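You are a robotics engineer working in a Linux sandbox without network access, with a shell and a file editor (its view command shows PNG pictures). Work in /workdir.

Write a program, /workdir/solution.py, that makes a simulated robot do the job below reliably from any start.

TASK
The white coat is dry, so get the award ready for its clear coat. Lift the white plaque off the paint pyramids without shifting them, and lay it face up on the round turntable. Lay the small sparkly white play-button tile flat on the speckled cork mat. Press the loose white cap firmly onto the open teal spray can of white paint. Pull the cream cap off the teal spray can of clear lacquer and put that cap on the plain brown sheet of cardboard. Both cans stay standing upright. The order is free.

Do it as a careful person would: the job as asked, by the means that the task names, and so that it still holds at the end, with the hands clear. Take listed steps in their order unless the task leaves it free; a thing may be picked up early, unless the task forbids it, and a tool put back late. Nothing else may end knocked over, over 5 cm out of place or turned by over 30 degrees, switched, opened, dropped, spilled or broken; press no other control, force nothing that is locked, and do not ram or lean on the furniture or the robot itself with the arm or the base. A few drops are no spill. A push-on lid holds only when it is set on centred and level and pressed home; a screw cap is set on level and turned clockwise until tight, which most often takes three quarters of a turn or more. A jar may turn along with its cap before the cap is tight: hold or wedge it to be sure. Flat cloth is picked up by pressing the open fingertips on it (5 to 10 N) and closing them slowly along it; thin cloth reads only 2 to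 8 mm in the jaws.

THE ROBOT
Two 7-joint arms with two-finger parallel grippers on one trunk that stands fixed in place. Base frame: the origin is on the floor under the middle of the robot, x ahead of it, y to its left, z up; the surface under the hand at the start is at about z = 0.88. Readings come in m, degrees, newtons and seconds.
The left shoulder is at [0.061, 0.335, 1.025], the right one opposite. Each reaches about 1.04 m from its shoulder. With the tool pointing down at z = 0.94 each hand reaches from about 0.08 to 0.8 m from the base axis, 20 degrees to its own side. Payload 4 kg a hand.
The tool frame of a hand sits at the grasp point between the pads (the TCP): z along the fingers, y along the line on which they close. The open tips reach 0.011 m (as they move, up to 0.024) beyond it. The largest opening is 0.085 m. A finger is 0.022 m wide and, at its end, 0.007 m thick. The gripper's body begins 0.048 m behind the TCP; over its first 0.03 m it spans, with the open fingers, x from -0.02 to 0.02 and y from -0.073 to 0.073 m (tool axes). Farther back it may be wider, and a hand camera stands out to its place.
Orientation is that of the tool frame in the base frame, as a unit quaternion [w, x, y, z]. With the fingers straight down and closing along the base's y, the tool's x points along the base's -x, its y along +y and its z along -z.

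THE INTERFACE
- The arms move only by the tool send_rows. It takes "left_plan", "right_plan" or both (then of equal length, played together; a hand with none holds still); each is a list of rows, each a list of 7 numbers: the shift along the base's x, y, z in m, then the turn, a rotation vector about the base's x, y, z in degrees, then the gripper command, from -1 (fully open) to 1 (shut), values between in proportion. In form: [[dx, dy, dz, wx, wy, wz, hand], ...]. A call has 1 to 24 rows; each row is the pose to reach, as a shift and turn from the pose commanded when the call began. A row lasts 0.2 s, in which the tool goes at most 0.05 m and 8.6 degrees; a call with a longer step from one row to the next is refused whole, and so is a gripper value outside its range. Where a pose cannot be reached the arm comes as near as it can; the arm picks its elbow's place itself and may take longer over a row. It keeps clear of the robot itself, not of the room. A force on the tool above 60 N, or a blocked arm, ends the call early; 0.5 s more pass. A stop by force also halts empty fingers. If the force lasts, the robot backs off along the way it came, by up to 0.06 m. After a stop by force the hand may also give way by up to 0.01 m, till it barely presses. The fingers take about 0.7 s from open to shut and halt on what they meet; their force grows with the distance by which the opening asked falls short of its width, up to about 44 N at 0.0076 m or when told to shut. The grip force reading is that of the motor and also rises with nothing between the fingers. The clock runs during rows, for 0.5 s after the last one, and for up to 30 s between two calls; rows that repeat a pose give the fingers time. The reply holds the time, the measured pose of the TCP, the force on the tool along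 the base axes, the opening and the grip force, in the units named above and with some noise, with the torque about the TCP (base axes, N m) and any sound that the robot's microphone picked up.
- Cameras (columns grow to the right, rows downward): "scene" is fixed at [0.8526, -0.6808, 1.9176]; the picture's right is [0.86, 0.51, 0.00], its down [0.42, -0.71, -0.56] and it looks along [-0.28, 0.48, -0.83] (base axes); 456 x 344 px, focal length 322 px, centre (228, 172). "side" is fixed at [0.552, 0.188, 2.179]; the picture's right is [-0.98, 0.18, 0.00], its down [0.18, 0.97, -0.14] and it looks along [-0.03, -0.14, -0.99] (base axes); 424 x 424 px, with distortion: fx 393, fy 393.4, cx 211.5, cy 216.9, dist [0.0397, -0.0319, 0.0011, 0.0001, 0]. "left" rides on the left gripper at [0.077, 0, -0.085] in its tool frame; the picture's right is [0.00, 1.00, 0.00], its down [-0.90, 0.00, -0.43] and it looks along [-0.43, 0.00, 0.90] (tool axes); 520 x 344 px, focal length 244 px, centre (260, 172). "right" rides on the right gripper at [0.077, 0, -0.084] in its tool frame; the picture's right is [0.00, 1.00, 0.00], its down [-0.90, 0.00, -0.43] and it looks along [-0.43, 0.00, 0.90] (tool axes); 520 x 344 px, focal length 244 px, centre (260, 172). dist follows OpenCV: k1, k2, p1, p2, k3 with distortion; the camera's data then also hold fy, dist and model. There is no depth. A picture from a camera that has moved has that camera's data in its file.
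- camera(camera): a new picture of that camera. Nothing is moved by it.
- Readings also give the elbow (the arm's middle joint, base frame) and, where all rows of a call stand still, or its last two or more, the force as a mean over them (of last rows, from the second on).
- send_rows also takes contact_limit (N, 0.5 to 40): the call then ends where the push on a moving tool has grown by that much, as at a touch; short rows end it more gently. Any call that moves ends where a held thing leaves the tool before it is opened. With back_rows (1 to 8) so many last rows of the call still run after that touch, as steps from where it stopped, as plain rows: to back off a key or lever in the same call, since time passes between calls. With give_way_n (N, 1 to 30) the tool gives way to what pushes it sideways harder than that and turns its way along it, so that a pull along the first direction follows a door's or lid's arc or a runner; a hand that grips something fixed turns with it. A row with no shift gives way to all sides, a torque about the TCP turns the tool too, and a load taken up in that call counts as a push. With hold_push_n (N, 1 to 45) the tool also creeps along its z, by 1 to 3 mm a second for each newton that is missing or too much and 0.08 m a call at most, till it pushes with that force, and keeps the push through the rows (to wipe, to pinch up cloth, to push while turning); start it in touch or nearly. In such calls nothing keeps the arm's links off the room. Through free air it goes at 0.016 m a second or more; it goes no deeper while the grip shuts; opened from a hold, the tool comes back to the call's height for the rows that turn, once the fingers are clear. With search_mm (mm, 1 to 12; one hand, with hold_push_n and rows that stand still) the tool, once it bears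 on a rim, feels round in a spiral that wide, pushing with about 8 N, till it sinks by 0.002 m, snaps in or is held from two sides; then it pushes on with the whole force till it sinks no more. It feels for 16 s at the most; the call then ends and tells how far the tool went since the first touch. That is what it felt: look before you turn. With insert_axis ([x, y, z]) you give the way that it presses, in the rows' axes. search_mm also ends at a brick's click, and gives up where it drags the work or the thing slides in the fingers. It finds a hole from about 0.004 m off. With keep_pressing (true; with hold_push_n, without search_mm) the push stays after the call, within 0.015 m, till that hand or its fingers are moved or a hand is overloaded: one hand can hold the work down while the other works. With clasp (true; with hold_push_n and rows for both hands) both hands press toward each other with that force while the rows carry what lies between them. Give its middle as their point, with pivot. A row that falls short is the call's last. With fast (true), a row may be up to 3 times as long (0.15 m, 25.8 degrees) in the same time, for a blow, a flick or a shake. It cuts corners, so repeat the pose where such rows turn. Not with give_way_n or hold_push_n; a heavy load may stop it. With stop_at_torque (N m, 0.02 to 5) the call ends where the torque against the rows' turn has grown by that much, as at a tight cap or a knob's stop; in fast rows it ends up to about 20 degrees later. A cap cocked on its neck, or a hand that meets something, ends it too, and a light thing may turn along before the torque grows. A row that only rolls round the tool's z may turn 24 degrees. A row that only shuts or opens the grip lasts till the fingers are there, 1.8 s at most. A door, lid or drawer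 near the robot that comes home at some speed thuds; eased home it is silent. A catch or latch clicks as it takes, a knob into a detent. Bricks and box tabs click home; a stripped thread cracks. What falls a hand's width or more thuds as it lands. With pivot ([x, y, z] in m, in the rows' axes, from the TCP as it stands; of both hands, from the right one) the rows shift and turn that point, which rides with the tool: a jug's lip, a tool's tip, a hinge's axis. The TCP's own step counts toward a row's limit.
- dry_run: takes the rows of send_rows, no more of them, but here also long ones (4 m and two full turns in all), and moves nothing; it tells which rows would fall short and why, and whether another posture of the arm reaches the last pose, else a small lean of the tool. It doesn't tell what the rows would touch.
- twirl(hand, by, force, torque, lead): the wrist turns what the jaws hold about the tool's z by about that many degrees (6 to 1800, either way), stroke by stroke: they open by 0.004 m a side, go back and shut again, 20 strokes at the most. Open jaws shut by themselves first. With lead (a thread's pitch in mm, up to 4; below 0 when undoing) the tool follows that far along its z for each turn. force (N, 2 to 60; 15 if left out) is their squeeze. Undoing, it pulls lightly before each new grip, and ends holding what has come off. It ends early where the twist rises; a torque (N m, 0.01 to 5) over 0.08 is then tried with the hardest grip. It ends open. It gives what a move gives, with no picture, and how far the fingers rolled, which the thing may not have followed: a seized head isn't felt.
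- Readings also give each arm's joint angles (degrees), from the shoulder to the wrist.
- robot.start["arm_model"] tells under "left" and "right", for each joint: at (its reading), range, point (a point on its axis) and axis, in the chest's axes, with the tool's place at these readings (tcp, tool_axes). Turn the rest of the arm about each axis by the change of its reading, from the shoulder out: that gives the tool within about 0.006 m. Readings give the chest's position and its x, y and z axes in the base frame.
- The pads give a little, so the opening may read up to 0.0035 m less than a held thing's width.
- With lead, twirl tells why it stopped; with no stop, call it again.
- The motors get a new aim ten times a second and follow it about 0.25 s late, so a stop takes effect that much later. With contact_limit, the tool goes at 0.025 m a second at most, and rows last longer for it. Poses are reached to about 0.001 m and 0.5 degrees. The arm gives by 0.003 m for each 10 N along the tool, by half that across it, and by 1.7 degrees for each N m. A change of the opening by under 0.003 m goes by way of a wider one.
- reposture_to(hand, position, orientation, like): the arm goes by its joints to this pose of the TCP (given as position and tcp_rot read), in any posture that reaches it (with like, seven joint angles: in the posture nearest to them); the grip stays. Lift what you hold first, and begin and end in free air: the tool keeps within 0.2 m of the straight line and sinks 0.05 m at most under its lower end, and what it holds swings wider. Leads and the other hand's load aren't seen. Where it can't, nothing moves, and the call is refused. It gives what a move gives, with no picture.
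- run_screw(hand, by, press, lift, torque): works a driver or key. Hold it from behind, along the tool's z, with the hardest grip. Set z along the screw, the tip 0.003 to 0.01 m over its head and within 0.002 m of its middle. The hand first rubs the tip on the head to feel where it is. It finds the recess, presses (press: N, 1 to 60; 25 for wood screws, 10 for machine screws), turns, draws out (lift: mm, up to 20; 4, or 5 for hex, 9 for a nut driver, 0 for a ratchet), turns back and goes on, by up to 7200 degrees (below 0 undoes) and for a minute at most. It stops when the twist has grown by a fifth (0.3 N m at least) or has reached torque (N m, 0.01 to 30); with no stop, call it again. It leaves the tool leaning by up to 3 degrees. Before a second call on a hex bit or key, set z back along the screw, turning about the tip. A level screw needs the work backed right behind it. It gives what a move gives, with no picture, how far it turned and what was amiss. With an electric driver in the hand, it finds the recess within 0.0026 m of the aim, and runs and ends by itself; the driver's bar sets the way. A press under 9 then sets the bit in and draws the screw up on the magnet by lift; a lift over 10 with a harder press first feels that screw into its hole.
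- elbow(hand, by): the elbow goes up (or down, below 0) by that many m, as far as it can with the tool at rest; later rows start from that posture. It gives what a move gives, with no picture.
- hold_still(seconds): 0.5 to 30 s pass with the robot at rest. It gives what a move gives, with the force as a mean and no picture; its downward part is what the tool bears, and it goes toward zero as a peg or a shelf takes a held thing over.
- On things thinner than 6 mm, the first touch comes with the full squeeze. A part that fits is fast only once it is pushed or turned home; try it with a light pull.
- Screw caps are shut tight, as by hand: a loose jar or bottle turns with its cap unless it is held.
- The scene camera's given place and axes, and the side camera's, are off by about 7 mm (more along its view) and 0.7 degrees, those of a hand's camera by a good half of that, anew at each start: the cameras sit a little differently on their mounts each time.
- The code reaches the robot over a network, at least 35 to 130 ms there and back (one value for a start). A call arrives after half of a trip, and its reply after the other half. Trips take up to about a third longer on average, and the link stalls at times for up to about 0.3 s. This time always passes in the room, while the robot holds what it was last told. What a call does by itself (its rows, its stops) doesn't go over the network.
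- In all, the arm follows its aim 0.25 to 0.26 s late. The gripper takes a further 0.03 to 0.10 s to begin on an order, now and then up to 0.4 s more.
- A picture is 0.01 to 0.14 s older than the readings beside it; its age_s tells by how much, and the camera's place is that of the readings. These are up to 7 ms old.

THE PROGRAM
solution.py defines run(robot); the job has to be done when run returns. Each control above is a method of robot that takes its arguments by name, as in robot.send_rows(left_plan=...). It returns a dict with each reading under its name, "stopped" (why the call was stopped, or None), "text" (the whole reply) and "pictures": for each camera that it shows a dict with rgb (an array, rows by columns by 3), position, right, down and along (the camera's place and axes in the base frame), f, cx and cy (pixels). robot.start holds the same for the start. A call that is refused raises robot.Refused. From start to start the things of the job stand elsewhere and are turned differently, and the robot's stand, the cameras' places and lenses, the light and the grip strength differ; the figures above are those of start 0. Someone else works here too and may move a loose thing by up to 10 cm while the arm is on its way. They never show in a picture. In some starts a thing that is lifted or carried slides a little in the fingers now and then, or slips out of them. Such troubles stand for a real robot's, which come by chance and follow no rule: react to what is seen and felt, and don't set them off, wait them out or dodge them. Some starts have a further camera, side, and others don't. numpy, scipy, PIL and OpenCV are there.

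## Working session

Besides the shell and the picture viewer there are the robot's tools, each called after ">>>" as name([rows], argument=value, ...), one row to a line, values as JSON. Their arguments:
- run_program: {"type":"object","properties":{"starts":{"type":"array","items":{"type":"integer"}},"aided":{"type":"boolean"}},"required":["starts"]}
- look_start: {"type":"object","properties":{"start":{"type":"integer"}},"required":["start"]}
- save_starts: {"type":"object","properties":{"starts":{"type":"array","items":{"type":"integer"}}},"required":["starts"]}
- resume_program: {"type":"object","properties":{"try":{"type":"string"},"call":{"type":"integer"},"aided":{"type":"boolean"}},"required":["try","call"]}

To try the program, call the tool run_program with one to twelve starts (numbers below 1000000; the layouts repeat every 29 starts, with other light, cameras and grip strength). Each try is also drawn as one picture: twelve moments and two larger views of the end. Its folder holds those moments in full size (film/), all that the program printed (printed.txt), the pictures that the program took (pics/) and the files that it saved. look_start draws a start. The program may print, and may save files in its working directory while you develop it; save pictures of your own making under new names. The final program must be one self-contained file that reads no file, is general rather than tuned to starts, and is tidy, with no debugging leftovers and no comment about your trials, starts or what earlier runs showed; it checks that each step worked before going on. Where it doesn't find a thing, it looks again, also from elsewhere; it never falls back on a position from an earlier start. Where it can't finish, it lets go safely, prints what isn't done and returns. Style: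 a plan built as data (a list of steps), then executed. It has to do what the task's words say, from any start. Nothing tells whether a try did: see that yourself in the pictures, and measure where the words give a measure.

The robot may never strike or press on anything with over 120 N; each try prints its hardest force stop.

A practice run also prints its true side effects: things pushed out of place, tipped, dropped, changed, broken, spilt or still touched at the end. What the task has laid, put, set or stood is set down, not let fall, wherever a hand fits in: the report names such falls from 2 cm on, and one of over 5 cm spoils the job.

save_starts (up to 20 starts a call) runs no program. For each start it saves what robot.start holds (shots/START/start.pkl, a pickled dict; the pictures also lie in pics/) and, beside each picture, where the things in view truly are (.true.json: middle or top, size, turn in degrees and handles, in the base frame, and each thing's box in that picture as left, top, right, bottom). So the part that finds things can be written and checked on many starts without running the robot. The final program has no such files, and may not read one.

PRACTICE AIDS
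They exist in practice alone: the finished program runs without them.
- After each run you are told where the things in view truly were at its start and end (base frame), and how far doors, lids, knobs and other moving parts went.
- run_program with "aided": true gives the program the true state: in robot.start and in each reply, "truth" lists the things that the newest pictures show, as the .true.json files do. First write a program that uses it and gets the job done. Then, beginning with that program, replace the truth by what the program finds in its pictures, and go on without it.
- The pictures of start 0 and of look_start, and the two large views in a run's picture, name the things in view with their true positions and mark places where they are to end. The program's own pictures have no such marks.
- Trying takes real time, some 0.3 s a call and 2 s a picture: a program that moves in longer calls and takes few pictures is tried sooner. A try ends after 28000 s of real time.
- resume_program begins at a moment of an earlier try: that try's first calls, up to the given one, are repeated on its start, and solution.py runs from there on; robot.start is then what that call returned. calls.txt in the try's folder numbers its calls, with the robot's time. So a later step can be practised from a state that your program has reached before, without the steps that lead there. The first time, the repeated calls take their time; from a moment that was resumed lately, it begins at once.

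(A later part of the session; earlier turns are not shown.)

```bash
cd /workdir/dev; cat p3b_eyes.py; sed -n 1,330p p4_job.py
```

```text
# ------------------------------------------------------------------ the eyes

def red_bag(views):
    """The big red bag of rags, from where all the views show red just above the table."""
    grid = np.stack(np.meshgrid(np.arange(0.3, 1.2, 0.005), np.arange(-1.1, 0.9, 0.005), [TABLE + 0.02]), -1)
    grid = grid[:, :, 0]
    red, seen = np.zeros((2, *grid.shape[:2]))
    for view in views:
        mask = np.uint8(255) * ((view.colours - view.camera.cast) @ (0.5, 1, 0, 0) > 0.55)
        mask = cv2.morphologyEx(mask, cv2.MORPH_CLOSE, np.ones((15, 15), np.uint8))
        usable = sample(view.usable, view.pixels(grid)) > 250
        seen += usable
        red += usable & (sample(mask, view.pixels(grid)) > 127)
    _, labels, sizes, _ = cv2.connectedComponentsWithStats(np.uint8((red > 0) & (red == seen)))
    return [Heap(ConvexHull(grid[labels == label, :2]).equations, TABLE + 0.27)
            for label in range(1, len(sizes)) if sizes[label, cv2.CC_STAT_AREA] > 250]


class Eyes:
    """Keeps the things' places up to date from the hand cameras' pictures."""
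    STILL_THERE, FOUND, SURE = 0.32, 0.43, 0.55

    def __init__(self, link, arms, things):
        self.link, self.arms, self.things = link, arms, things
        self.cameras = {name: Camera() for name in arms}
        self.table_edge = WORK_AREA[0][0]

    def picture(self, arm):
        return self.link.call("camera", camera=arm.name)["pictures"][arm.name]

    def view(self, arm, picture=None):
        """A view of the table, past whatever the hand holds."""
        return View(picture or self.picture(arm), self.cameras[arm.name], arm, self.things.values(),
                    [arm.load.thing] if arm.load else [])

    def survey(self, views, wanted):
        """Find the cameras' true poses, and the wanted things, in views of the whole table."""
        pad_views = [calibrate_on_pads([view for view in views if view.camera is camera])
                     for camera in self.cameras.values()]
        for thing in wanted:
            thing.found = False
        chart = Chart(views, *WORK_AREA)
        for thing in wanted:
            self.adopt(thing, self.fits(thing, chart), 0.25)
        adjust([thing for thing in wanted if thing.found and thing.height > 0.002], views, pad_views)
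        self.table_edge = min((thing.foot[0] - thing.radius - 0.02 for thing in wanted if thing.found),
                              default=self.table_edge)

    @staticmethod
    def adopt(thing, fits, needed):
        """Take over the best of the fits (score, copy), if it is good enough."""
        score, fit = max(fits, key=lambda pair: pair[0], default=(0, None))
        if score >= needed:
            thing.place_like(fit)
            thing.found = True
        return score >= needed

    def others(self, thing):
        return [other for other in self.things.values() if other.found and other.name != thing.name]

    def stances(self, thing):
        """Copies of a thing in the ways that it may rest."""
        if not thing.fallen:
            return [thing]
        heights = {TABLE} | {other.top for other in self.others(thing) if 0.01 < other.height < 0.03}
        if thing.name == "plaque":
            heights |= {TABLE + 0.014, TABLE + PYRAMID_HEIGHT}
        leans = (0, 90) if thing.height < 0.1 and thing.radius else (0,)
        copies = [replace(thing, rot=turn([0, lean, 0])) for lean in leans]
        return [replace(each, foot=each.foot + UP * (z - each.bottom)) for each, z in product(copies, heights)]

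    def rested(self, thing):
        """The thing, set on the sheet or mat that lies under its middle."""
        if thing.fallen and thing.bottom < TABLE + 0.006:
            tops = [other.top for other in self.others(thing)
                    if other.top < TABLE + 0.007 and other.beside(thing.middle) < 0]
            return replace(thing, foot=thing.foot + UP * (max([TABLE, *tops]) - thing.bottom))
        return thing

    def could_rest(self, thing):
        """Whether a thing would be over the table, within no other and, if it fell, borne up."""
        others = [other for other in self.others(thing) if other.height > 0.002]
        borne = thing.bottom < TABLE + 0.006 or thing.name == "plaque" or not thing.fallen or any(
            other.distance(thing.middle) < thing.size for other in others)
        points = np.vstack([thing.middle, thing.rim_points()])
        return (borne and thing.middle[0] > self.table_edge - 0.03
                and all(other.distance(points).min() > -0.007 for other in others))

    def fits(self, thing, chart):
        """The likely places of a thing on a chart, each with its rating."""
        guesses = [self.rested(guess) for stance in self.stances(thing) for guess in chart.guesses(stance, 4)]
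        fits = [settle(guess, chart.views, sliding(guess, 0.003)) for guess in guesses if self.could_rest(guess)]
        return [(rating(fit, chart.views), fit) for fit in fits]

    def look(self, arm, thing):
        """Take a picture, and place the thing by it; gives whether it was seen."""
        views = [self.view(arm)]
        for other in self.others(thing):
            held = any(each.load and each.load.thing is other for each in self.arms.values())
            if other.height > 0.015 and not held and self.has_left(other, views):
                self.adopt(other, self.fits(other, Chart.around(other.middle, 0.13, views)), self.SURE)
        near = settle(thing, views, sliding(thing, 0.003))
        score = rating(near, views)
        fits = self.fits(thing, Chart.around(thing.middle, 0.13, views))
        return (self.adopt(thing, fits, max(score + 0.05, self.FOUND))
                or self.adopt(thing, [(score, near)], self.STILL_THERE))

    def has_left(self, thing, views):
        points = thing.outline(views[0].eye)[0]
        return (views[0].shows(points, thing).mean() > 0.6
                and rating(settle(thing, views, sliding(thing, 0.002)), views) < self.STILL_THERE)

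    @staticmethod
    def leaning(thing, angles):
        """Copies of a thing that lean by these angles to all sides, clear of the table."""
        upright = replace(thing, rot=turn(UP * thing.yaw) if thing.lean > 45 else thing.rot)
        upright.foot = upright.foot + thing.middle - upright.middle
        leans = [(0, 0, 0), *(angle * level(way) for angle in angles for way in range(0, 360, 45))]
        copies = [upright.moved(np.array([0, 0, 0, *lean])) for lean in leans]
        return [replace(each, foot=each.foot + UP * max(TABLE - each.bottom, 0)) for each in copies]

    def search(self, thing, chart):
        """Look for a lost thing on a chart.  One that fell may lean, and a cap may be on its can."""
        views, fits = chart.views, sorted(self.fits(thing, chart), key=lambda pair: -pair[0])
        if thing.fallen:
            angles = (25, 50, 75) if thing.name in CAN_OF else (8, 18)
            starts = [[fit, *self.leaning(fit, angles)] for _, fit in fits[:4]]
            starts += [self.leaning(replace(thing, foot=can.point(z=CAN_RIM), rot=np.eye(3)), (12, 30))
                       for can in self.others(thing) if CAN_OF.get(thing.name) == can.name]
            freedom = np.diag([0.005] * 3 + [np.degrees(0.005 / thing.size)] * 3)
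            tilted = [best_fit(copies, views, freedom) for copies in starts]
            fits += [(rating(fit, views) - 0.04, fit) for fit in tilted
                     if fit.bottom > TABLE - 0.005 and (fit.bottom > TABLE + 0.1 or self.could_rest(fit))]
        else:
            unmoved = settle(thing, views, sliding(thing, 0.003))
            fits.append((rating(unmoved, views), unmoved))
        return self.adopt(thing, fits, self.FOUND)

    def look_in_hand(self, arm):
        """See how the load sits in the fingers."""
        views = [View(self.picture(arm), self.cameras[arm.name], arm, [])]
        thing, steps, was_loose = arm.load.thing, slipping(arm), arm.load.loose
        starts = [thing.moved(x * steps[0] + z * steps[2]) for x, z in product((0, -2.5, 2.5), repeat=2)]
        starts += [replace(thing, foot=thing.foot - UP * drop) for drop in (0.014, 0.021, 0.028)
                   if drop < thing.height]
        shifted = best_fit(starts, views, steps[:3])
        turned = best_fit([thing, shifted], views, steps)
        fits = [(edge_rating(shifted, views), shifted), (edge_rating(turned, views) - 0.07, turned)]
        if self.adopt(thing, fits, self.STILL_THERE):
            arm.hold(thing)
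        if arm.load.loose and not was_loose:
            raise Trouble(f"the {thing.name} has slid far in the fingers")


# ------------------------------------------------------------- finding a way

class Mover:
    """Takes the hands about without touching anything."""
    CRUISE = TABLE + 0.255

    def __init__(self, arms, things):
        self.arms, self.things = arms, things
        self.fixtures = []

    def obstacles(self):
        return [thing for thing in self.things.values() if thing.found] + self.fixtures

    def clearance(self, arm, pose, apart_from=(), opening=OPEN):
        """The least gap between the arm at a pose, with its load, and all else."""
        balls = arm.balls(pose, opening)
        if arm.load:
            rim = arm.load.carried_to(pose.at, pose.rot).rim_points()
            balls = np.vstack([balls, np.pad(rim, ((0, 0), (0, 1)))])
            apart_from = (*apart_from, arm.load.thing)
        gaps = [np.min(thing.distance(balls[:, :3]) - balls[:, 3]) for thing in self.obstacles()
                if thing not in apart_from and thing.top > TABLE + 0.012]
        others = arm.partner.balls_now()
        apart = np.linalg.norm(balls[:, None, :3] - others[None, :, :3], axis=2)
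        return float(min([*gaps, np.min(apart - balls[:, None, 3] - others[None, :, 3]) + 0.01]))

    def strain(self, arm, poses, apart_from=(), opening=OPEN):
        """A cost for working at these poses: low in easy reach and with room around."""
        slack = min(arm.slack(pose) for pose in poses)
        if slack < 0:
            return np.inf
        gap = min(self.clearance(arm, pose, apart_from, opening) for pose in poses)
        if gap < 0.004:
            return np.inf
        askew = max(abs(pose.heading - arm.outward(pose.at)) for pose in poses)
        return 25 * max(0.04 - slack, 0) + 60 * max(0.035 - gap, 0) + (askew / 110) ** 2

    def routes(self, arm, goal):
        """Ways to a pose, best first: low ones with a load, else over all that stands."""
        start = arm.pose
        if length((goal.at - start.at)[:2]) < 0.04 and abs(goal.heading - start.heading) < 15:
            yield [goal]
        across = np.cross(UP, level(bearing(goal.at - start.at)))
        low, high = sorted((start.at[2], goal.at[2]))
        heights = [max(high, self.CRUISE) + more for more in (0, 0.04, 0.08)]
        if arm.load:
            lower = {round(z + more, 2) for z, more in product((low, high), (0.005, 0.025, 0.055))}
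            heights = sorted(z for z in lower if z < heights[0]) + heights
        outs = [start, start.backed(0.1)]
        if start.tilt < -10 and not arm.load:
            outs.insert(0, replace(start.raised(0.05), tilt=0.0))
        for z, bend, out in product(heights, (0, 0.06, -0.06, 0.12, -0.12, 0.18, -0.18), outs):
            middle = out.toward(goal, 0.5).shifted(bend * across).at_height(z)
            for stretch in (0.1, 0.18) if z < high else (0.0,):
                leave, arrive = (self.leg(end, middle, stretch) for end in (out, goal))
                yield [out, *map(arm.drawn_in, [*leave, middle, *arrive[::-1]]), goal]

    @staticmethod
    def leg(end, middle, stretch):
        """From a route's end to the height of its middle: up at once, or down after a stretch."""
        if end.at[2] <= middle.at[2]:
            return [end.at_height(middle.at[2])]
        share = min(stretch / max(length((middle.at - end.at)[:2]), 1e-6), 1.0)
        return [end.toward(middle, share).at_height(z) for z in (end.at[2], middle.at[2])]

    def route(self, arm, goal, then=()):
        """A clear way to a pose from which the arm can go on through `then`, or None."""
        opening, slack = arm.opening, min(arm.slack(arm.pose), 0.0) - 0.006
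        ends = [(pose.at, self.clearance(arm, pose, opening=opening)) for pose in (arm.pose, goal)]

        def clear(pose):
            needed = min([0.03] + [gap - 0.003 + 0.1 * length(pose.at - at) for at, gap in ends])
            return arm.slack(pose) > slack and self.clearance(arm, pose, opening=opening) > needed

        asked = 0
        for way in self.routes(arm, goal):
            if all(map(clear, way)) and all(map(clear, steps_along([arm.pose, *way], 0.025, 10))):
                if arm.can_follow([*way, *then]):
                    return way
                asked += 1
                if asked == 3:
                    break
        return None

    def travel(self, arm, options, may_unwind=True):
        """Go to the first pose of the cheapest option (cost, poses, tag) that has a way."""
        options = sorted((option for option in options if np.isfinite(option[0])),
                         key=lambda option: option[0])
        for _, poses, tag in options[:4] + options[4:60:4]:
            way = self.route(arm, poses[0], poses[1:])
            if way:
                arm.go(*way, step=0.03 if arm.load else 0.048, angle=6.0 if arm.load else 8.0)
                return tag
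        if options and may_unwind and not arm.load:
            self.unwind(arm)
            return self.travel(arm, options, may_unwind=False)
        raise Trouble(f"the {arm.name} hand finds no way to where it is needed")

    @staticmethod
    def rest(arm):
        return Pose(np.array([0.3, 0.6 * arm.side, TABLE + 0.33]), 45.0 * arm.side, 15.0)

    def unwind(self, arm):
        """Raise an empty hand above everything, and give its arm an easy posture."""
        with suppress(Trouble):
            high = arm.drawn_in(replace(arm.pose.at_height(TABLE + 0.35), tilt=25.0))
            arm.go(arm.pose.raised(0.04), high, step=0.02)
        if arm.position[2] > TABLE + 0.3:
            arm.reposture(self.rest(arm), [45 * arm.side, 0, 0, 82, 0, 86, 0])

    def park(self, arm):
        """Take the hand up to its own side, clear of the work."""
        if length(arm.pose.at - self.rest(arm).at) > 0.01:
            self.travel(arm, [(0, [self.rest(arm)], None)])

    def overlook(self, arm, point, distance, tilt=25.0, aside=0.0):
        """Go to where the hand camera has a good view of a point."""
        options = []
        for off, lean in product((0, 25, -25, 50, -50), (0, 15, -15, 30)):
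            pose = Pose(point, arm.outward(point) + aside + off, tilt + lean).backed(distance)
            pose = pose.shifted(-0.06 * pose.rot[:, 0]) if arm.load else pose
            options.append((self.strain(arm, [pose]) + abs(off) / 30 + abs(lean) / 20, [pose], None))
        self.travel(arm, options)


# ----------------------------------------------------------- handling things

@dataclass
class Grasp:
    """A way to take a thing: `place` gives the tool pose for the thing as it lies."""
    place: callable
    width: float
    cost: float
    opening: float = OPEN


class Handler:
    """Finds things, takes them, carries them and sets them down."""
    HOVER, SIDEWAYS = 0.10, 55.0
    SURVEYS = (((0.42, 0.25, 0.32, -95, 8), (0.42, 0.2, 0.37, -10, 22),
                (0.52, 0.24, 0.37, -5, 42), (0.47, 0.46, 0.37, 30, 25)),
               ((0.36, 0.42, 0.36, -30, 20), (0.5, 0.22, 0.35, -35, 35),
                (0.55, 0.4, 0.36, 10, 35), (0.36, 0.55, 0.36, 55, 20)))

    def __init__(self, robot):
        self.link = Link(robot)
        self.arms = {name: Arm(self.link, name) for name in ("left", "right")}
        for arm, partner in zip(self.arms.values(), reversed(self.arms.values())):
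            arm.partner = partner
        self.things = the_things()
        self.eyes = Eyes(self.link, self.arms, self.things)
        self.mover = Mover(self.arms, self.things)
        self.pyramids = None

    # Looking.

    def tour(self, stations, arms):
        """Views of the whole table from stations (x, y, height, heading, tilt) of the left hand."""
        views = []
        for (x, y, z, heading, tilt), arm in product(stations, arms):
            pose = Pose(np.array([x, y * arm.side, TABLE + z]), float(heading * arm.side), float(tilt))
            if arm.load:
                continue
            if arm.pose.at[2] > TABLE + 0.28:
                arm.go(pose)
            else:
                self.mover.travel(arm, [(0, [pose], None)])
            views.append(self.eyes.view(arm))
        return views

    def survey(self):
        wanted = [thing for thing in self.things.values() if thing.name != "cream cap"]
        views = [self.eyes.view(arm, self.link.robot.start["pictures"][arm.name]) for arm in self.arms.values()]
        for stations in self.SURVEYS:
            views += self.tour(stations, self.arms.values())
            self.eyes.survey(views, wanted)
            if all(thing.found for thing in wanted):
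                break
        self.mover.fixtures = red_bag(views)
        self.note_pyramids()

    def note_pyramids(self):
        plaque = self.things["plaque"]
        if self.pyramids is None and plaque.found:
            self.pyramids = Thing("pyramids", (0.08, 0.065), 0.02, PYRAMID_HEIGHT,
                                  foot=plaque.foot - UP * PYRAMID_HEIGHT, rot=plaque.rot)
            self.mover.fixtures.append(self.pyramids)

    def look(self, arm, thing):
        """Look at a thing from where the hand is; gives how far it lies from where it was."""
        before = thing.point(*thing.half)
        if self.eyes.look(arm, thing):
            return length(thing.point(*thing.half) - before)
        thing.found = False
        self.find(arm, thing)
        return np.inf

    def find(self, arm, thing):
        """Search for a thing whose place isn't known: near where it was, then everywhere."""
        if thing.found:
            return
        spot, views = thing.middle * (1, 1, 0) + UP * TABLE, []
        for tilt, aside in ((15, -40), (40, 0), (15, 40)):
            with suppress(Trouble):
                self.mover.overlook(arm, spot, 0.3, tilt, aside)
                views.append(self.eyes.view(arm))
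        if views and self.eyes.search(thing, Chart.around(spot, 0.25, views)):
            return
        for stations in self.SURVEYS:
            views += self.tour(stations, self.arms.values())
            if self.eyes.search(thing, Chart(views, *WORK_AREA)):
                return
        raise Trouble(f"the {thing.name} is not to be found")

    # Taking.

    def choose(self, arm, thing, grasps, apart_from, failed):
        """Go to where the best of the grasps begins, shunning poses that have failed."""
        options = []
        for grasp in grasps:
            pose = grasp.place()
            poses = [pose.backed(self.HOVER), pose]
            if pose.tilt > self.SIDEWAYS:
                poses.insert(0, arm.drawn_in(replace(poses[0].at_height(Mover.CRUISE), tilt=50.0)))
            cost = grasp.cost + self.mover.strain(arm, poses, (thing, *apart_from), grasp.opening)
            cost += sum(2 for other in failed
                        if length(other.at - pose.at) < 0.01 and abs(other.heading - pose.heading) < 20)
            options.append((cost, poses, grasp))
        grasp = self.mover.travel(arm, options)
        arm.asked_opening = grasp.opening
        return grasp

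    def close_in(self, arm, thing, grasp):
        """Bring the hand before a thing, looking at each stage; gives whether it stayed put."""
        for distance in (self.HOVER, 0.06) if grasp.place().tilt > self.SIDEWAYS else (0.06,):
            if self.look(arm, thing) > 0.02:
                return False
            arm.go(grasp.place().backed(distance))
        return self.look(arm, thing) < 0.008

    def approach(self, arm, thing, grasps, apart_from=(), failed=()):
        """Bring the hand before a thing for one of `grasps()`, and give that one."""
        self.find(arm, thing)
        failed = list(failed)
        for _ in range(5):
            grasp = self.choose(arm, thing, grasps(), apart_from, failed)
            failed.append(grasp.place())
            if self.close_in(arm, thing, grasp):
                return grasp
        raise Trouble(f"the {thing.name} is never quite where it was seen")

    def take(self, arm, thing, grasps, apart_from=()):
        failed = []
        for _ in range(3):
            grasp = self.approach(arm, thing, grasps, apart_from, failed)
            pose = grasp.place()
            arm.go(pose.backed(0.045))
            touched, _ = arm.feel(pose, 5.0, step=0.005)
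            if not touched or length(arm.position - pose.at) < 0.005:
                arm.trim(arm.pose.raised(0.0005) if touched else pose)
                arm.set_opening(min(grasp.width + 0.004, arm.opening))
                arm.set_opening(0.0)
                if abs(arm.opening - grasp.width) < 0.005:
                    arm.hold(thing)
                    return
                arm.set_opening(grasp.opening)
            failed.append(pose)
            arm.go(pose.backed(0.05), step=0.02)
            self.withdraw(arm, self.HOVER - 0.05)
        raise Trouble(f"the {arm.name} hand gets no hold of the {thing.name}")

    def lift(self, arm, by):
        arm.go(arm.pose.raised(by), step=0.008)
        self.eyes.look_in_hand(arm)

    # Setting down.

    def carry(self, arm, spots, above, headings, leans=(0.0,), apart_from=()):
        """Carry the load to `above` over one of the spots (cost, point); gives point and lean."""
        options = []
        for (cost, point), heading, lean in product(spots, headings, leans):
            pose = arm.load.resting_on(point, heading, lean)
            poses = [pose.raised(above), pose, pose.backed(0.07)]
            regrasp = [replace(pose, tilt=10 + lean / 2)] if lean else []
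            if -46 < pose.tilt < (72 if pose.at[2] < TABLE + 0.06 else 100):
                cost += self.mover.strain(arm, poses[:2] + regrasp, apart_from) + abs(lean) / 30
                cost += 0 if arm.slack(poses[2]) > 0 else np.inf
                options.append((cost + abs(heading - arm.pose.heading) / 70, poses, (point, lean)))
        chosen = self.mover.travel(arm, options)
        self.eyes.look_in_hand(arm)
        return chosen

    def set_down(self, arm, point, lean=0.0):
        """Lower the load till it rests at about that point, and let go."""
        pose = arm.load.resting_on(point, arm.pose.heading, lean)
        arm.go(pose.at_height(max(arm.pose.at[2], pose.at[2] + 0.008)), step=0.02, angle=4.0)
        arm.go(pose.at_height(min(arm.pose.at[2], pose.at[2] + 0.012)), step=0.02)
        touched, _ = arm.feel(pose.raised(-0.015), 5.0, step=0.002)
        thing = arm.load.thing
        if not touched:
            raise Trouble(f"the {thing.name} finds nothing to rest on")
        self.let_go(arm)
        thing.rot = turn(UP * thing.yaw) if lean == 0 else thing.rot
        thing.foot = thing.foot + UP * (point[2] - thing.bottom)

    def let_go(self, arm):
        """Open the fingers, and draw the hand back from what it held."""
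        width, arm.load = arm.load.width, None
        arm.set_opening(min(width + 0.022, OPEN))
        arm.go(arm.pose.backed(0.04), step=0.015)
        arm.asked_opening = OPEN
        self.withdraw(arm, self.HOVER - 0.04)

    @staticmethod
    def withdraw(arm, by):
        """Draw an empty hand back, or up if its fingers point toward the robot."""
        pose = arm.pose.backed(by) if arm.pose.tilt > -10 else replace(arm.pose.raised(by), tilt=-10.0)
        arm.go(arm.drawn_in(pose), step=0.03)

    def is_free(self, thing, point):
        """Whether the bare table has room for a thing there."""
        room = length(thing.half) + thing.radius + 0.015
        return point[0] > self.eyes.table_edge + room + 0.03 and all(
            other is thing or other.distance(point + UP * 0.001) > room for other in self.mover.obstacles())

    def put_aside(self, arm, leans=(0.0,)):
        """Set the load down on a free spot of the table, as nearly upright as it can be."""
        thing = arm.load.thing
```

```bash
cd /workdir/dev; sed -n 330,730p p4_job.py; cat p9_log.py build.sh brief.sh
```

```text
        thing = arm.load.thing
        below = thing.middle * (1, 1, 0) + UP * TABLE
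        points = [below + radius * level(angle) for radius in (0.0, 0.07, 0.14, 0.21)
                  for angle in range(0, 360, 45 if radius else 360)]
        spots = [(5 * length(point - below), point) for point in points if self.is_free(thing, point)]
        point, lean = self.carry(arm, spots, 0.03, arm.headings(below, 120, 30), leans)
        self.set_down(arm, point, lean)
        self.look(arm, thing)

    def empty_hand(self, arm):
        """Free a hand without letting anything fall."""
        if arm.lost_load():
            thing, arm.load = arm.load.thing, None
            thing.found, thing.fallen = False, True
            self.withdraw(arm, 0.06)
            arm.set_opening(OPEN)
        elif arm.load and arm.load.thing.bottom < TABLE + 0.003:
            self.let_go(arm)
        elif arm.load:
            try:
                self.put_aside(arm)
            except Trouble:
                if arm.load and not arm.lost_load():
                    arm.feel(arm.pose.raised(TABLE - arm.load.thing.bottom - 0.01), 5.0)
                    arm.load.thing.found, arm.load.thing.fallen = False, True
                    self.let_go(arm)
                self.empty_hand(arm)


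# ------------------------------------------------------------------- the job

@dataclass(frozen=True)
class Step:
    """One part of the job: `do` carries it out, and `holds` tells whether it is done."""
    text: str
    do: callable
    holds: callable
    hand: str
    thing: str
    target: str


class Job(Handler):
    TRIES = 6
    HOLDING_REACH, OVER_NOZZLE = 1.005, 0.06

    # Grasps.

    @staticmethod
    def plaque_grasps(arm, plaque):
        """One finger goes into the window, the other outside the bar beside it."""
        width = plaque.half[1] - WINDOW_HALF[1]
        bars = [(0.0, plaque.half[0] - width / 2, 0.0, 90)]
        bars += [(1.5, WINDOW_MIDDLE, side * (plaque.half[1] - width / 2), 0) for side in (-1, 1)]

        def place(x, y, facing, tilt):
            depth = tip_reach(width) * np.cos(np.radians(tilt)) + 0.011 * np.sin(np.radians(tilt))
            at = plaque.point(x, y, depth + 0.002)
            pose = Pose(at, arm.nearest_heading(plaque.yaw + facing, at), tilt)
            return pose.shifted(-0.012 * np.sin(np.radians(tilt)) * level(pose.heading))

        return [Grasp(partial(place, x, y, facing + flip, tilt), width, cost + tilt / 30, width + 0.024)
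                for (cost, x, y, facing), flip, tilt in product(bars, (0, 180), (0, 8, 16, 24))]

    def tile_grasps(self, arm, tile):
        """Across the tile, with the fingertips just off whatever it lies on."""
        width = 2 * tile.half[1]

        def place(x, flip, tilt):
            depth = tip_reach(width) * np.cos(np.radians(tilt)) + 0.011 * np.sin(np.radians(tilt))
            at = tile.point(x, 0, depth + 0.0008)
            return Pose(at, arm.nearest_heading(tile.yaw + flip, at), tilt)

        def blocked(x):
            tips = np.array([tile.point(x + along, side * 0.045, 0.002)
                             for along, side in product((-0.011, 0.011), (-1, 1))])
            return any(other.distance(tips).min() < 0.001 for other in self.eyes.others(tile))

        return [Grasp(partial(place, x, flip, tilt), width, 40 * abs(x) + tilt / 8 + 3 * blocked(x))
                for x, flip, tilt in product((0, -0.025, 0.025), (0, 180), (0, 10))]

    @staticmethod
    def round_grasps(arm, thing, height, tilts):
        """Across a standing cap or can, from any side; `tilts` holds pairs of cost and tilt."""
        def place(heading, tilt):
            return Pose(thing.middle + UP * (height - thing.height / 2), heading, tilt)

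        return [Grasp(partial(place, heading, tilt), 2 * thing.radius, cost)
                for (cost, tilt), heading in product(tilts, arm.headings(thing.foot))]

    def can_grasps(self, arm, can):
        return self.round_grasps(arm, can, 0.088, [(0.0, 78.0), (0.3, 72.0), (0.3, 84.0)])

    def righting_grasps(self, arm, cap):
        """Grasps of a cap that leans or lies, from which the hand can turn it further up."""
        def cost(tilt, by):
            return max(abs(tilt - 10), abs(tilt + by - 10)) / 50 + (0 if -44 < tilt + by < 70 else 4)

        def place(flip, tilt, along):
            at = cap.middle + along * cap.rot[:, 2]
            return Pose(at, arm.nearest_heading(bearing(cap.rot[:, 2]) + flip, at), tilt)

        tilts = (-40.0, -28.0, -14.0, 0.0, 14.0, 28.0, 40.0, 50.0, 60.0)
        if cap.lean > 170:
            return self.round_grasps(arm, cap, 0.028, [(min(cost(t, 90), cost(t, -90)), t) for t in tilts])
        return [Grasp(partial(place, flip, tilt, along), 2 * cap.radius,
                      cost(tilt, way * min(cap.lean, 90)) + 40 * abs(along))
                for (flip, way), tilt, along in product(((0, 1), (180, -1)), tilts, (0, 0.015, -0.015))]

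    # Parts of steps.

    def stand_up(self, arm, cap):
        """Turn a fallen cap, a quarter turn at a time, till it stands."""
        for _ in range(4):
            if cap.lean < 10:
                return
            self.take(arm, cap, lambda: self.righting_grasps(arm, cap))
            self.lift(arm, 0.03)
            self.put_aside(arm, (0.0, 90.0, -90.0))
        raise Trouble(f"the {cap.name} cannot be stood up")

    def is_open_on_top(self, arm, cap):
        """Feel for the lid of a standing cap with the shut fingers."""
        tilts = [(tilt / 20, tilt) for tilt in (0.0, 12.0, 24.0)]
        grasp = self.approach(arm, cap, lambda: self.round_grasps(arm, cap, cap.height + 0.014, tilts))
        arm.set_opening(0.0)
        arm.go(grasp.place().raised(0.022), step=0.02)
        touched, _ = arm.feel(grasp.place(), 3.0, step=0.002)
        arm.go(grasp.place().raised(0.06), step=0.02)
        arm.set_opening(OPEN)
        return not touched

    def lay(self, arm, target, spread, headings):
        """Set the load down on the target, and see that it lies there."""
        thing = arm.load.thing
        for _ in range(4):
            offsets = product({-spread, 0, spread}, repeat=2)
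            spots = [(20 * np.hypot(x, y), target.point(x, y, target.height)) for x, y in offsets]
            point, _ = self.carry(arm, spots, 0.03, headings, apart_from=(target, self.pyramids))
            before = target.foot
            self.look(arm, target)
            if length(target.foot - before) < 0.015 and length((thing.middle - point)[:2]) < 0.03:
                self.set_down(arm, point + target.foot - before)
                thing.fallen = False
                self.look(arm, thing)
                return
        raise Trouble(f"the {thing.name} cannot be brought to the {target.name}")

    def shift_can(self, arm, can, spots):
        """Carry a can, just clear of the table and turned as it was, to one of `spots()`."""
        def grasps():
            point = min(spots(), key=lambda spot: spot[0], default=(0, can.foot))[1]
            for grasp in self.can_grasps(arm, can):
                there = grasp.place().shifted(point - can.foot)
                poses = [there, there.backed(self.HOVER)]
                yield replace(grasp, cost=grasp.cost + self.mover.strain(arm, poses, (can,)))

        self.take(arm, can, grasps)
        if can.home is None:
            can.home = can.foot
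        choice = spots()
        self.lift(arm, 0.008)
        self.set_down(arm, *self.carry(arm, choice, 0.008, [arm.pose.heading]))
        self.look(arm, can)

    def is_fast(self, arm):
        """Whether the can comes along when its cap is lifted a little."""
        pose = arm.pose
        arm.go(pose.raised(0.005), step=0.002)
        fast = arm.push() < -2.0
        arm.go(pose.raised(0.001), step=0.002)
        return fast

    def capping_grasps(self, arm, cap, can):
        """Grasps of a cap with which the arm also reaches over the can."""
        grip = 0.036
        over = [Pose(can.point(z=CAN_RIM + self.OVER_NOZZLE + grip), arm.outward(can.foot), float(tilt))
                for tilt in range(8, 57, 8)]
        tilts = [(pose.tilt / 40 + 25 * max(0.06 - arm.slack(pose), 0), pose.tilt)
                 for pose in over if arm.slack(pose) > 0]
        return self.round_grasps(arm, cap, grip, tilts)

    def turn_lid_up(self, arm, cap):
        """See to it that a cap which fell stands with its opening down."""
        for _ in range(3):
            self.stand_up(arm, cap)
            if not self.is_open_on_top(arm, cap):
                cap.fallen = False
                return
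            cap.place_like(cap.moved(np.array([0, 0, 0, 0, 180, 0])))
        raise Trouble(f"the {cap.name} stays upside down")

    def bring_beside(self, arm, can):
        """Hold the cap just short of the can's top, where the camera shows them both."""
        for _ in range(4):
            options = []
            for heading in arm.headings(can.foot, 90):
                seat = arm.load.resting_on(can.point(z=CAN_RIM), heading)
                over = seat.raised(self.OVER_NOZZLE)
                poses = [over.shifted(-(0.05 + 0.0014 * max(seat.tilt, 0)) * level(heading)), over, seat]
                cost = self.mover.strain(arm, poses, (can,)) + abs(heading - arm.pose.heading) / 70
                options.append((cost, poses, None))
            self.mover.travel(arm, options)
            self.eyes.look_in_hand(arm)
            if self.look(arm, can) < 0.02:
                return
        raise Trouble(f"the cap cannot be brought to the {can.name}")

    def press_home(self, arm, can):
        """Lower the held cap onto the can and press it; gives whether it holds."""
        def seat():
            return arm.load.resting_on(can.point(z=CAN_RIM), arm.pose.heading)

        arm.go(seat().raised(self.OVER_NOZZLE), step=0.015)
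        for height in (0.03, 0.02):
            self.eyes.look_in_hand(arm)
            touched, _ = arm.feel(seat().raised(height), 4.0)
            if touched:
                return False
        arm.trim(seat().raised(0.02))
        _, sounds = arm.feel(seat().raised(-0.022), 22.0, step=0.002)
        return "snap" in sounds or self.is_fast(arm)

    def leave_cap_on(self, arm, cap, can):
        self.let_go(arm)
        cap.found, cap.fallen = False, False
        can.set_capped(True)
        self.look(arm, can)

    # The steps.

    def press_cap_on(self, arm, cap, can):
        self.find(arm, can)
        if not arm.load:
            self.find(arm, cap)
            on_can = can.distance(cap.middle) < 0
            if (cap.fallen or cap.lean > 10) and not on_can:
                self.turn_lid_up(arm, cap)
            self.take(arm, cap, lambda: self.capping_grasps(arm, cap, can), (can,) if on_can else ())
            if on_can and self.is_fast(arm):
                self.leave_cap_on(arm, cap, can)
                return
            self.lift(arm, self.OVER_NOZZLE if on_can else 0.03)
        self.bring_beside(arm, can)
        if not self.press_home(arm, can):
            self.lift(arm, self.OVER_NOZZLE)
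            self.put_aside(arm)
            raise Trouble(f"the {cap.name} does not snap on")
        self.leave_cap_on(arm, cap, can)

    def lay_tile(self, arm, tile, mat):
        self.find(arm, mat)
        if not arm.load:
            self.take(arm, tile, lambda: self.tile_grasps(arm, tile))
            self.lift(arm, 0.03)
        self.lay(arm, mat, 0.03, [arm.pose.heading, *arm.headings(mat.foot, 90, 30)])

    def lay_plaque(self, arm, plaque, turntable):
        self.find(arm, turntable)
        if not arm.load:
            self.find(arm, plaque)
            self.note_pyramids()
            self.take(arm, plaque, lambda: self.plaque_grasps(arm, plaque), (turntable, self.pyramids))
            self.lift(arm, 0.022)
        self.lay(arm, turntable, 0.0, [arm.pose.heading + off for off in range(-90, 91, 15)])

    def pull_cap_off(self, arm, cap, can):
        holder = arm.partner

        def within_reach():
            points = [holder.shoulder * (1, 1, 0) + UP * TABLE + reach * level(holder.outward(can.foot) + off)
                      for reach, off in product(self.HOLDING_REACH - np.array([0.02, 0.06]), range(-12, 13, 2))]
            return [(10 * length(point - can.foot), point) for point in points if self.is_free(can, point)]

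        self.find(arm, can)
        if length((can.foot - holder.shoulder)[:2]) > self.HOLDING_REACH:
            self.shift_can(arm, can, within_reach)
        self.mover.park(arm)
        self.take(holder, can, lambda: self.can_grasps(holder, can))
        tilts = [(abs(tilt - 30) / 30, float(tilt)) for tilt in (14, 22, 30, 38, 46)]
        self.take(arm, can, lambda: self.round_grasps(arm, can, CAN_RIM + 0.033, tilts))
        cap.foot, cap.rot, cap.found = can.point(z=CAN_RIM), np.eye(3), True
        can.set_capped(False)
        arm.hold(cap)
        arm.go(arm.pose.raised(0.024), step=0.003)
        arm.go(arm.drawn_in(arm.pose.raised(0.045)), step=0.012)
        self.eyes.look_in_hand(arm)
        self.let_go(holder)

    def lay_cap(self, arm, cap, sheet):
        self.find(arm, sheet)
        if not arm.load:
            self.find(arm, cap)
            can = self.things[CAN_OF[cap.name]]
            if can.distance(cap.middle) < 0:
                cap.found = False
                can.set_capped(True)
                raise Trouble(f"the {cap.name} is still on its can")
            self.stand_up(arm, cap)
            tilts = [(abs(tilt - 16) / 30, float(tilt)) for tilt in range(0, 65, 8)]
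            self.take(arm, cap, lambda: self.round_grasps(arm, cap, 0.033, tilts))
            self.lift(arm, 0.03)
        self.lay(arm, sheet, 0.03, arm.headings(sheet.foot))

    def put_back(self, arm, can, _):
        self.shift_can(arm, can, lambda: [(0, can.home)])

    # What is to hold after them.

    def is_capped(self, _, can):
        return can.capped

    def is_uncapped(self, _, can):
        return can.found and not can.capped

    def lies_on(self, thing, target):
        held = any(arm.load and arm.load.thing is thing for arm in self.arms.values())
        return (thing.found and target.found and not (thing.fallen or held) and thing.lean < 5
                and abs(thing.bottom - target.top) < 0.004
                and target.beside(thing.middle) < -min(thing.size, 0.09))

    def is_home(self, can, _):
        return can.found and (can.home is None or length(can.foot - can.home) < 0.02)

    # Working through the plan.

    def is_done(self, step):
        return step.holds(self, self.things[step.thing], self.things[step.target])

    def attempt(self, action, *arguments):
        try:
            action(*arguments)
        except Trouble as trouble:
            print(f"Trouble: {trouble}.")

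    def carry_out(self, step, afresh):
        arm, thing = self.arms[step.hand], self.things[step.thing]
        self.empty_hand(arm.partner)
        held_well = arm.load and arm.load.thing is thing and not (arm.load.loose or arm.lost_load())
        if afresh or not held_well or isinstance(thing, Can):
            self.empty_hand(arm)
        self.mover.park(arm.partner)
        step.do(self, arm, thing, self.things[step.target])

    def review(self, arm, thing):
        """Look once more at a thing that a step has left."""
        if thing.found:
            self.mover.park(arm.partner)
            self.mover.overlook(arm, thing.middle, 0.22)
            self.look(arm, thing)

    def work(self, plan, tries):
        """Do the first step that is open and ready, till there is none."""
        while True:
            open_steps = [step for step in plan if not self.is_done(step)]
            ready = [step for k, step in enumerate(open_steps) if tries[step] < self.TRIES
                     and not any(earlier.thing == step.thing for earlier in open_steps[:k])]
            if not ready:
                break
            tries[ready[0]] += 1
            self.attempt(self.carry_out, ready[0], tries[ready[0]] > 2)
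        for arm in self.arms.values():
            self.attempt(self.empty_hand, arm)

    def execute(self, plan):
        tries = Counter()
        self.attempt(self.survey)
        self.work(plan, tries)
        for name, hand in {name: step.hand for step in plan for name in (step.thing, step.target)}.items():
            self.attempt(self.review, self.arms[hand], self.things[name])
        self.work(plan, tries)
        for arm in self.arms.values():
            self.attempt(self.mover.park, arm)
        for step in plan:
            print("Done:" if self.is_done(step) else "NOT DONE:", step.text)


PLAN = [
    Step("press the white cap onto the can of white paint",
         Job.press_cap_on, Job.is_capped, "left", "white cap", "white can"),
    Step("lay the tile on the cork mat",
         Job.lay_tile, Job.lies_on, "left", "tile", "mat"),
    Step("lay the plaque on the turntable",
         Job.lay_plaque, Job.lies_on, "right", "plaque", "turntable"),
    Step("pull the cream cap off the can of lacquer",
         Job.pull_cap_off, Job.is_uncapped, "right", "cream cap", "lacquer can"),
    Step("put the cream cap on the cardboard",
         Job.lay_cap, Job.lies_on, "right", "cream cap", "cardboard"),
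    Step("leave the can of lacquer standing in its place",
         Job.put_back, Job.is_home, "right", "lacquer can", "lacquer can"),
]


def run(robot):
    Job(robot).execute(PLAN)

# ---- development logging
import pickle, sys, traceback, time
_LOG=[]; _TXT=open('trace.txt','w'); _TRUE={}
_NAMES={'painted plaque':'plaque','turntable plate':'turntable','opal play button':'tile','cork mat':'mat','white paint spray can':'white can','lacquer spray can':'lacquer can','cardboard scrap':'cardboard'}
_call=Link.call
def _who():
    who=[]; f=sys._getframe(2); tag=None
    while f and len(who)<6:
        if f.f_code.co_name not in('send','run','_run','<genexpr>','<lambda>','<listcomp>','view','attempt','work','execute','carry_out','_w') and f.f_code.co_filename==_logged.__code__.co_filename:
            who.append(f.f_code.co_name)
            if tag is None and f.f_code.co_name in('look','find'): tag=f.f_locals['thing'].name
            if tag is None and f.f_code.co_name=='look_in_hand': tag=f.f_locals['arm'].load.thing.name
        f=f.f_back
    return '<'.join(who),tag
def _note(truth):
    mv=''
    for t in truth or []:
        k=_NAMES.get(t['name'])
        if t['name']=='spray can cap' and t['centre'][1]>-0.9: k='white cap' if t['centre'][1]>-0.09 else 'cream cap'
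        if t['name']=='paint pyramid' or not k or 'centre' not in t: continue
        old=_TRUE.get(k); _TRUE[k]=t
        if old and length(np.subtract(old['centre'],t['centre']))>0.0025: mv+=f" [{k} {old['centre']}->{t['centre']} yaw {t.get('yaw')} tilt {t.get('tilt')}]"
    return mv
def _logged(self,control,**a):
    who,tag=_who()
    r=_call(self,control,**a); R=self.readings
    if control=='camera':
        p=dict(r['pictures'][a['camera']]); p['png']=cv2.imencode('.png',p.pop('rgb')[...,::-1])[1]
        _LOG.append(dict(cam=a['camera'],pic=p,truth=r.get('truth'),read={k:v for k,v in R.items() if k not in('pictures','truth','text')},who=who,tag=tag,v2=True,
            belief={n:(t.foot,t.rot,t.found,t.fallen,getattr(t,'capped',None)) for n,t in _JOB[0].things.items()},cams={h:(c.mount.copy(),c.cast.copy()) for h,c in _JOB[0].eyes.cameras.items()}))
        print(f"#{len(_LOG)-1} camera {a['camera']} {who} {tag}{_note(r.get('truth'))}",file=_TXT)
    elif control=='dry_run':
        if 'short' in r['text']: print('   dry',who,r['text'][:200],file=_TXT)
    else:
        for h in ('left','right'):
            if f'{h}_plan' in a or a.get('hand')==h or control=='hold_still':
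                n=len(a.get(f'{h}_plan',[])); ps=_JOB[0].arms[h].measured_pose(_JOB[0].arms[h].pose.heading)
                print(f"{R['time']:6.1f} {h[0].upper()} {who} n{n} p{R[h+'_position']} h{ps.heading:.0f} t{ps.tilt:.0f} F{R[h+'_force']} op{R[h+'_opening']} J{[int(j) for j in R[h+'_joint angles']]} {r.get('heard') or ''} {(r['stopped'] or '')[:100]}",file=_TXT)
    _TXT.flush()
    return r
Link.call=_logged
def _state(t):
    s=f"{t.name} mid {np.round(t.middle,4).tolist()} yaw {t.yaw:.0f} lean {t.lean:.1f}"
    if t.name in _TRUE:
        e=(t.middle-_TRUE[t.name]['centre'])*1000; s+=f" err {e[0]:.1f},{e[1]:.1f},{e[2]:.1f} truetilt {_TRUE[t.name].get('tilt')}"
    return s
_adopt=Eyes.adopt
def _adopt_logged(thing,fits,needed):
    before=thing.middle; ok=_adopt(thing,fits,needed); who=sys._getframe(1).f_code.co_name
    sc=' '.join('%.2f'%s for s in (sorted([s for s,_ in fits],reverse=True)[:3] if who!='look_in_hand' else [s for s,_ in fits]))
    if ok or who!='look' or needed!=max(needed,0.4) or needed==Eyes.SURE: print(f"   = {who} {'OK' if ok else 'FAIL'} [{sc}] need {needed:.2f} moved {length(thing.middle-before)*1000:.1f} {_state(thing)}",file=_TXT)
    return ok
Eyes.adopt=staticmethod(_adopt_logged)
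_print=print
def print(*a,**k):
    _print(*a,**k) if 'file' in k or not str(a[0]).startswith('Done') else None
    if 'file' not in k: _print('>>',*a,file=_TXT)
_JOB=[]; _init=Job.__init__
def _init2(self,robot): _JOB.append(self); _init(self,robot)
Job.__init__=_init2
_run=run
def run(robot):
    _note(robot.start.get('truth'))
    for c,p in robot.start['pictures'].items():
        p=dict(p); p['png']=cv2.imencode('.png',p.pop('rgb')[...,::-1])[1]
        _LOG.append(dict(cam=c,pic=p,truth=robot.start.get('truth'),read={k:v for k,v in robot.start.items() if k not in('pictures','truth','text')},who='start',tag=None))
    try: _run(robot)
    except Exception:
        traceback.print_exc(file=_TXT); _print(traceback.format_exc()[-500:])
    finally:
        _print('cpu',time.process_time(),file=_TXT); _TXT.close(); pickle.dump(_LOG,open('log.pkl','wb'))
cd /workdir/dev; cat p0_head.py p1_arm.py p2_things.py p3_eyes.py p3b_eyes.py p4_job.py $@ > ../solution.py; python3 -m pyflakes ../solution.py 2>/dev/null | head; python3 -c "
import ast;ast.parse(open('/workdir/solution.py').read())"; wc -l ../solution.py
# brief.sh RUN FROM TO : compact trace
sed -n "$2,$3p" /workdir/runs/$1/trace.txt | grep -v "^ *[0-9.]* . \(set_opening<let_go\|go<trim\|go<take\|go<close_in\|go<set_down\)" | sed -e 's/F\[[^]]*\] //' -e 's/ need [0-9.]*//' -e 's/^\(#[0-9]*\) camera \([lr]\)[a-z]* \([a-z_]*\)[a-z_<]* /\1 \2 \3 /' -e 's/\(<[a-z_]*<[a-z_]*<[a-z_]*\)<[a-z_<]*/\1/' | cut -c1-${4:-170}
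```

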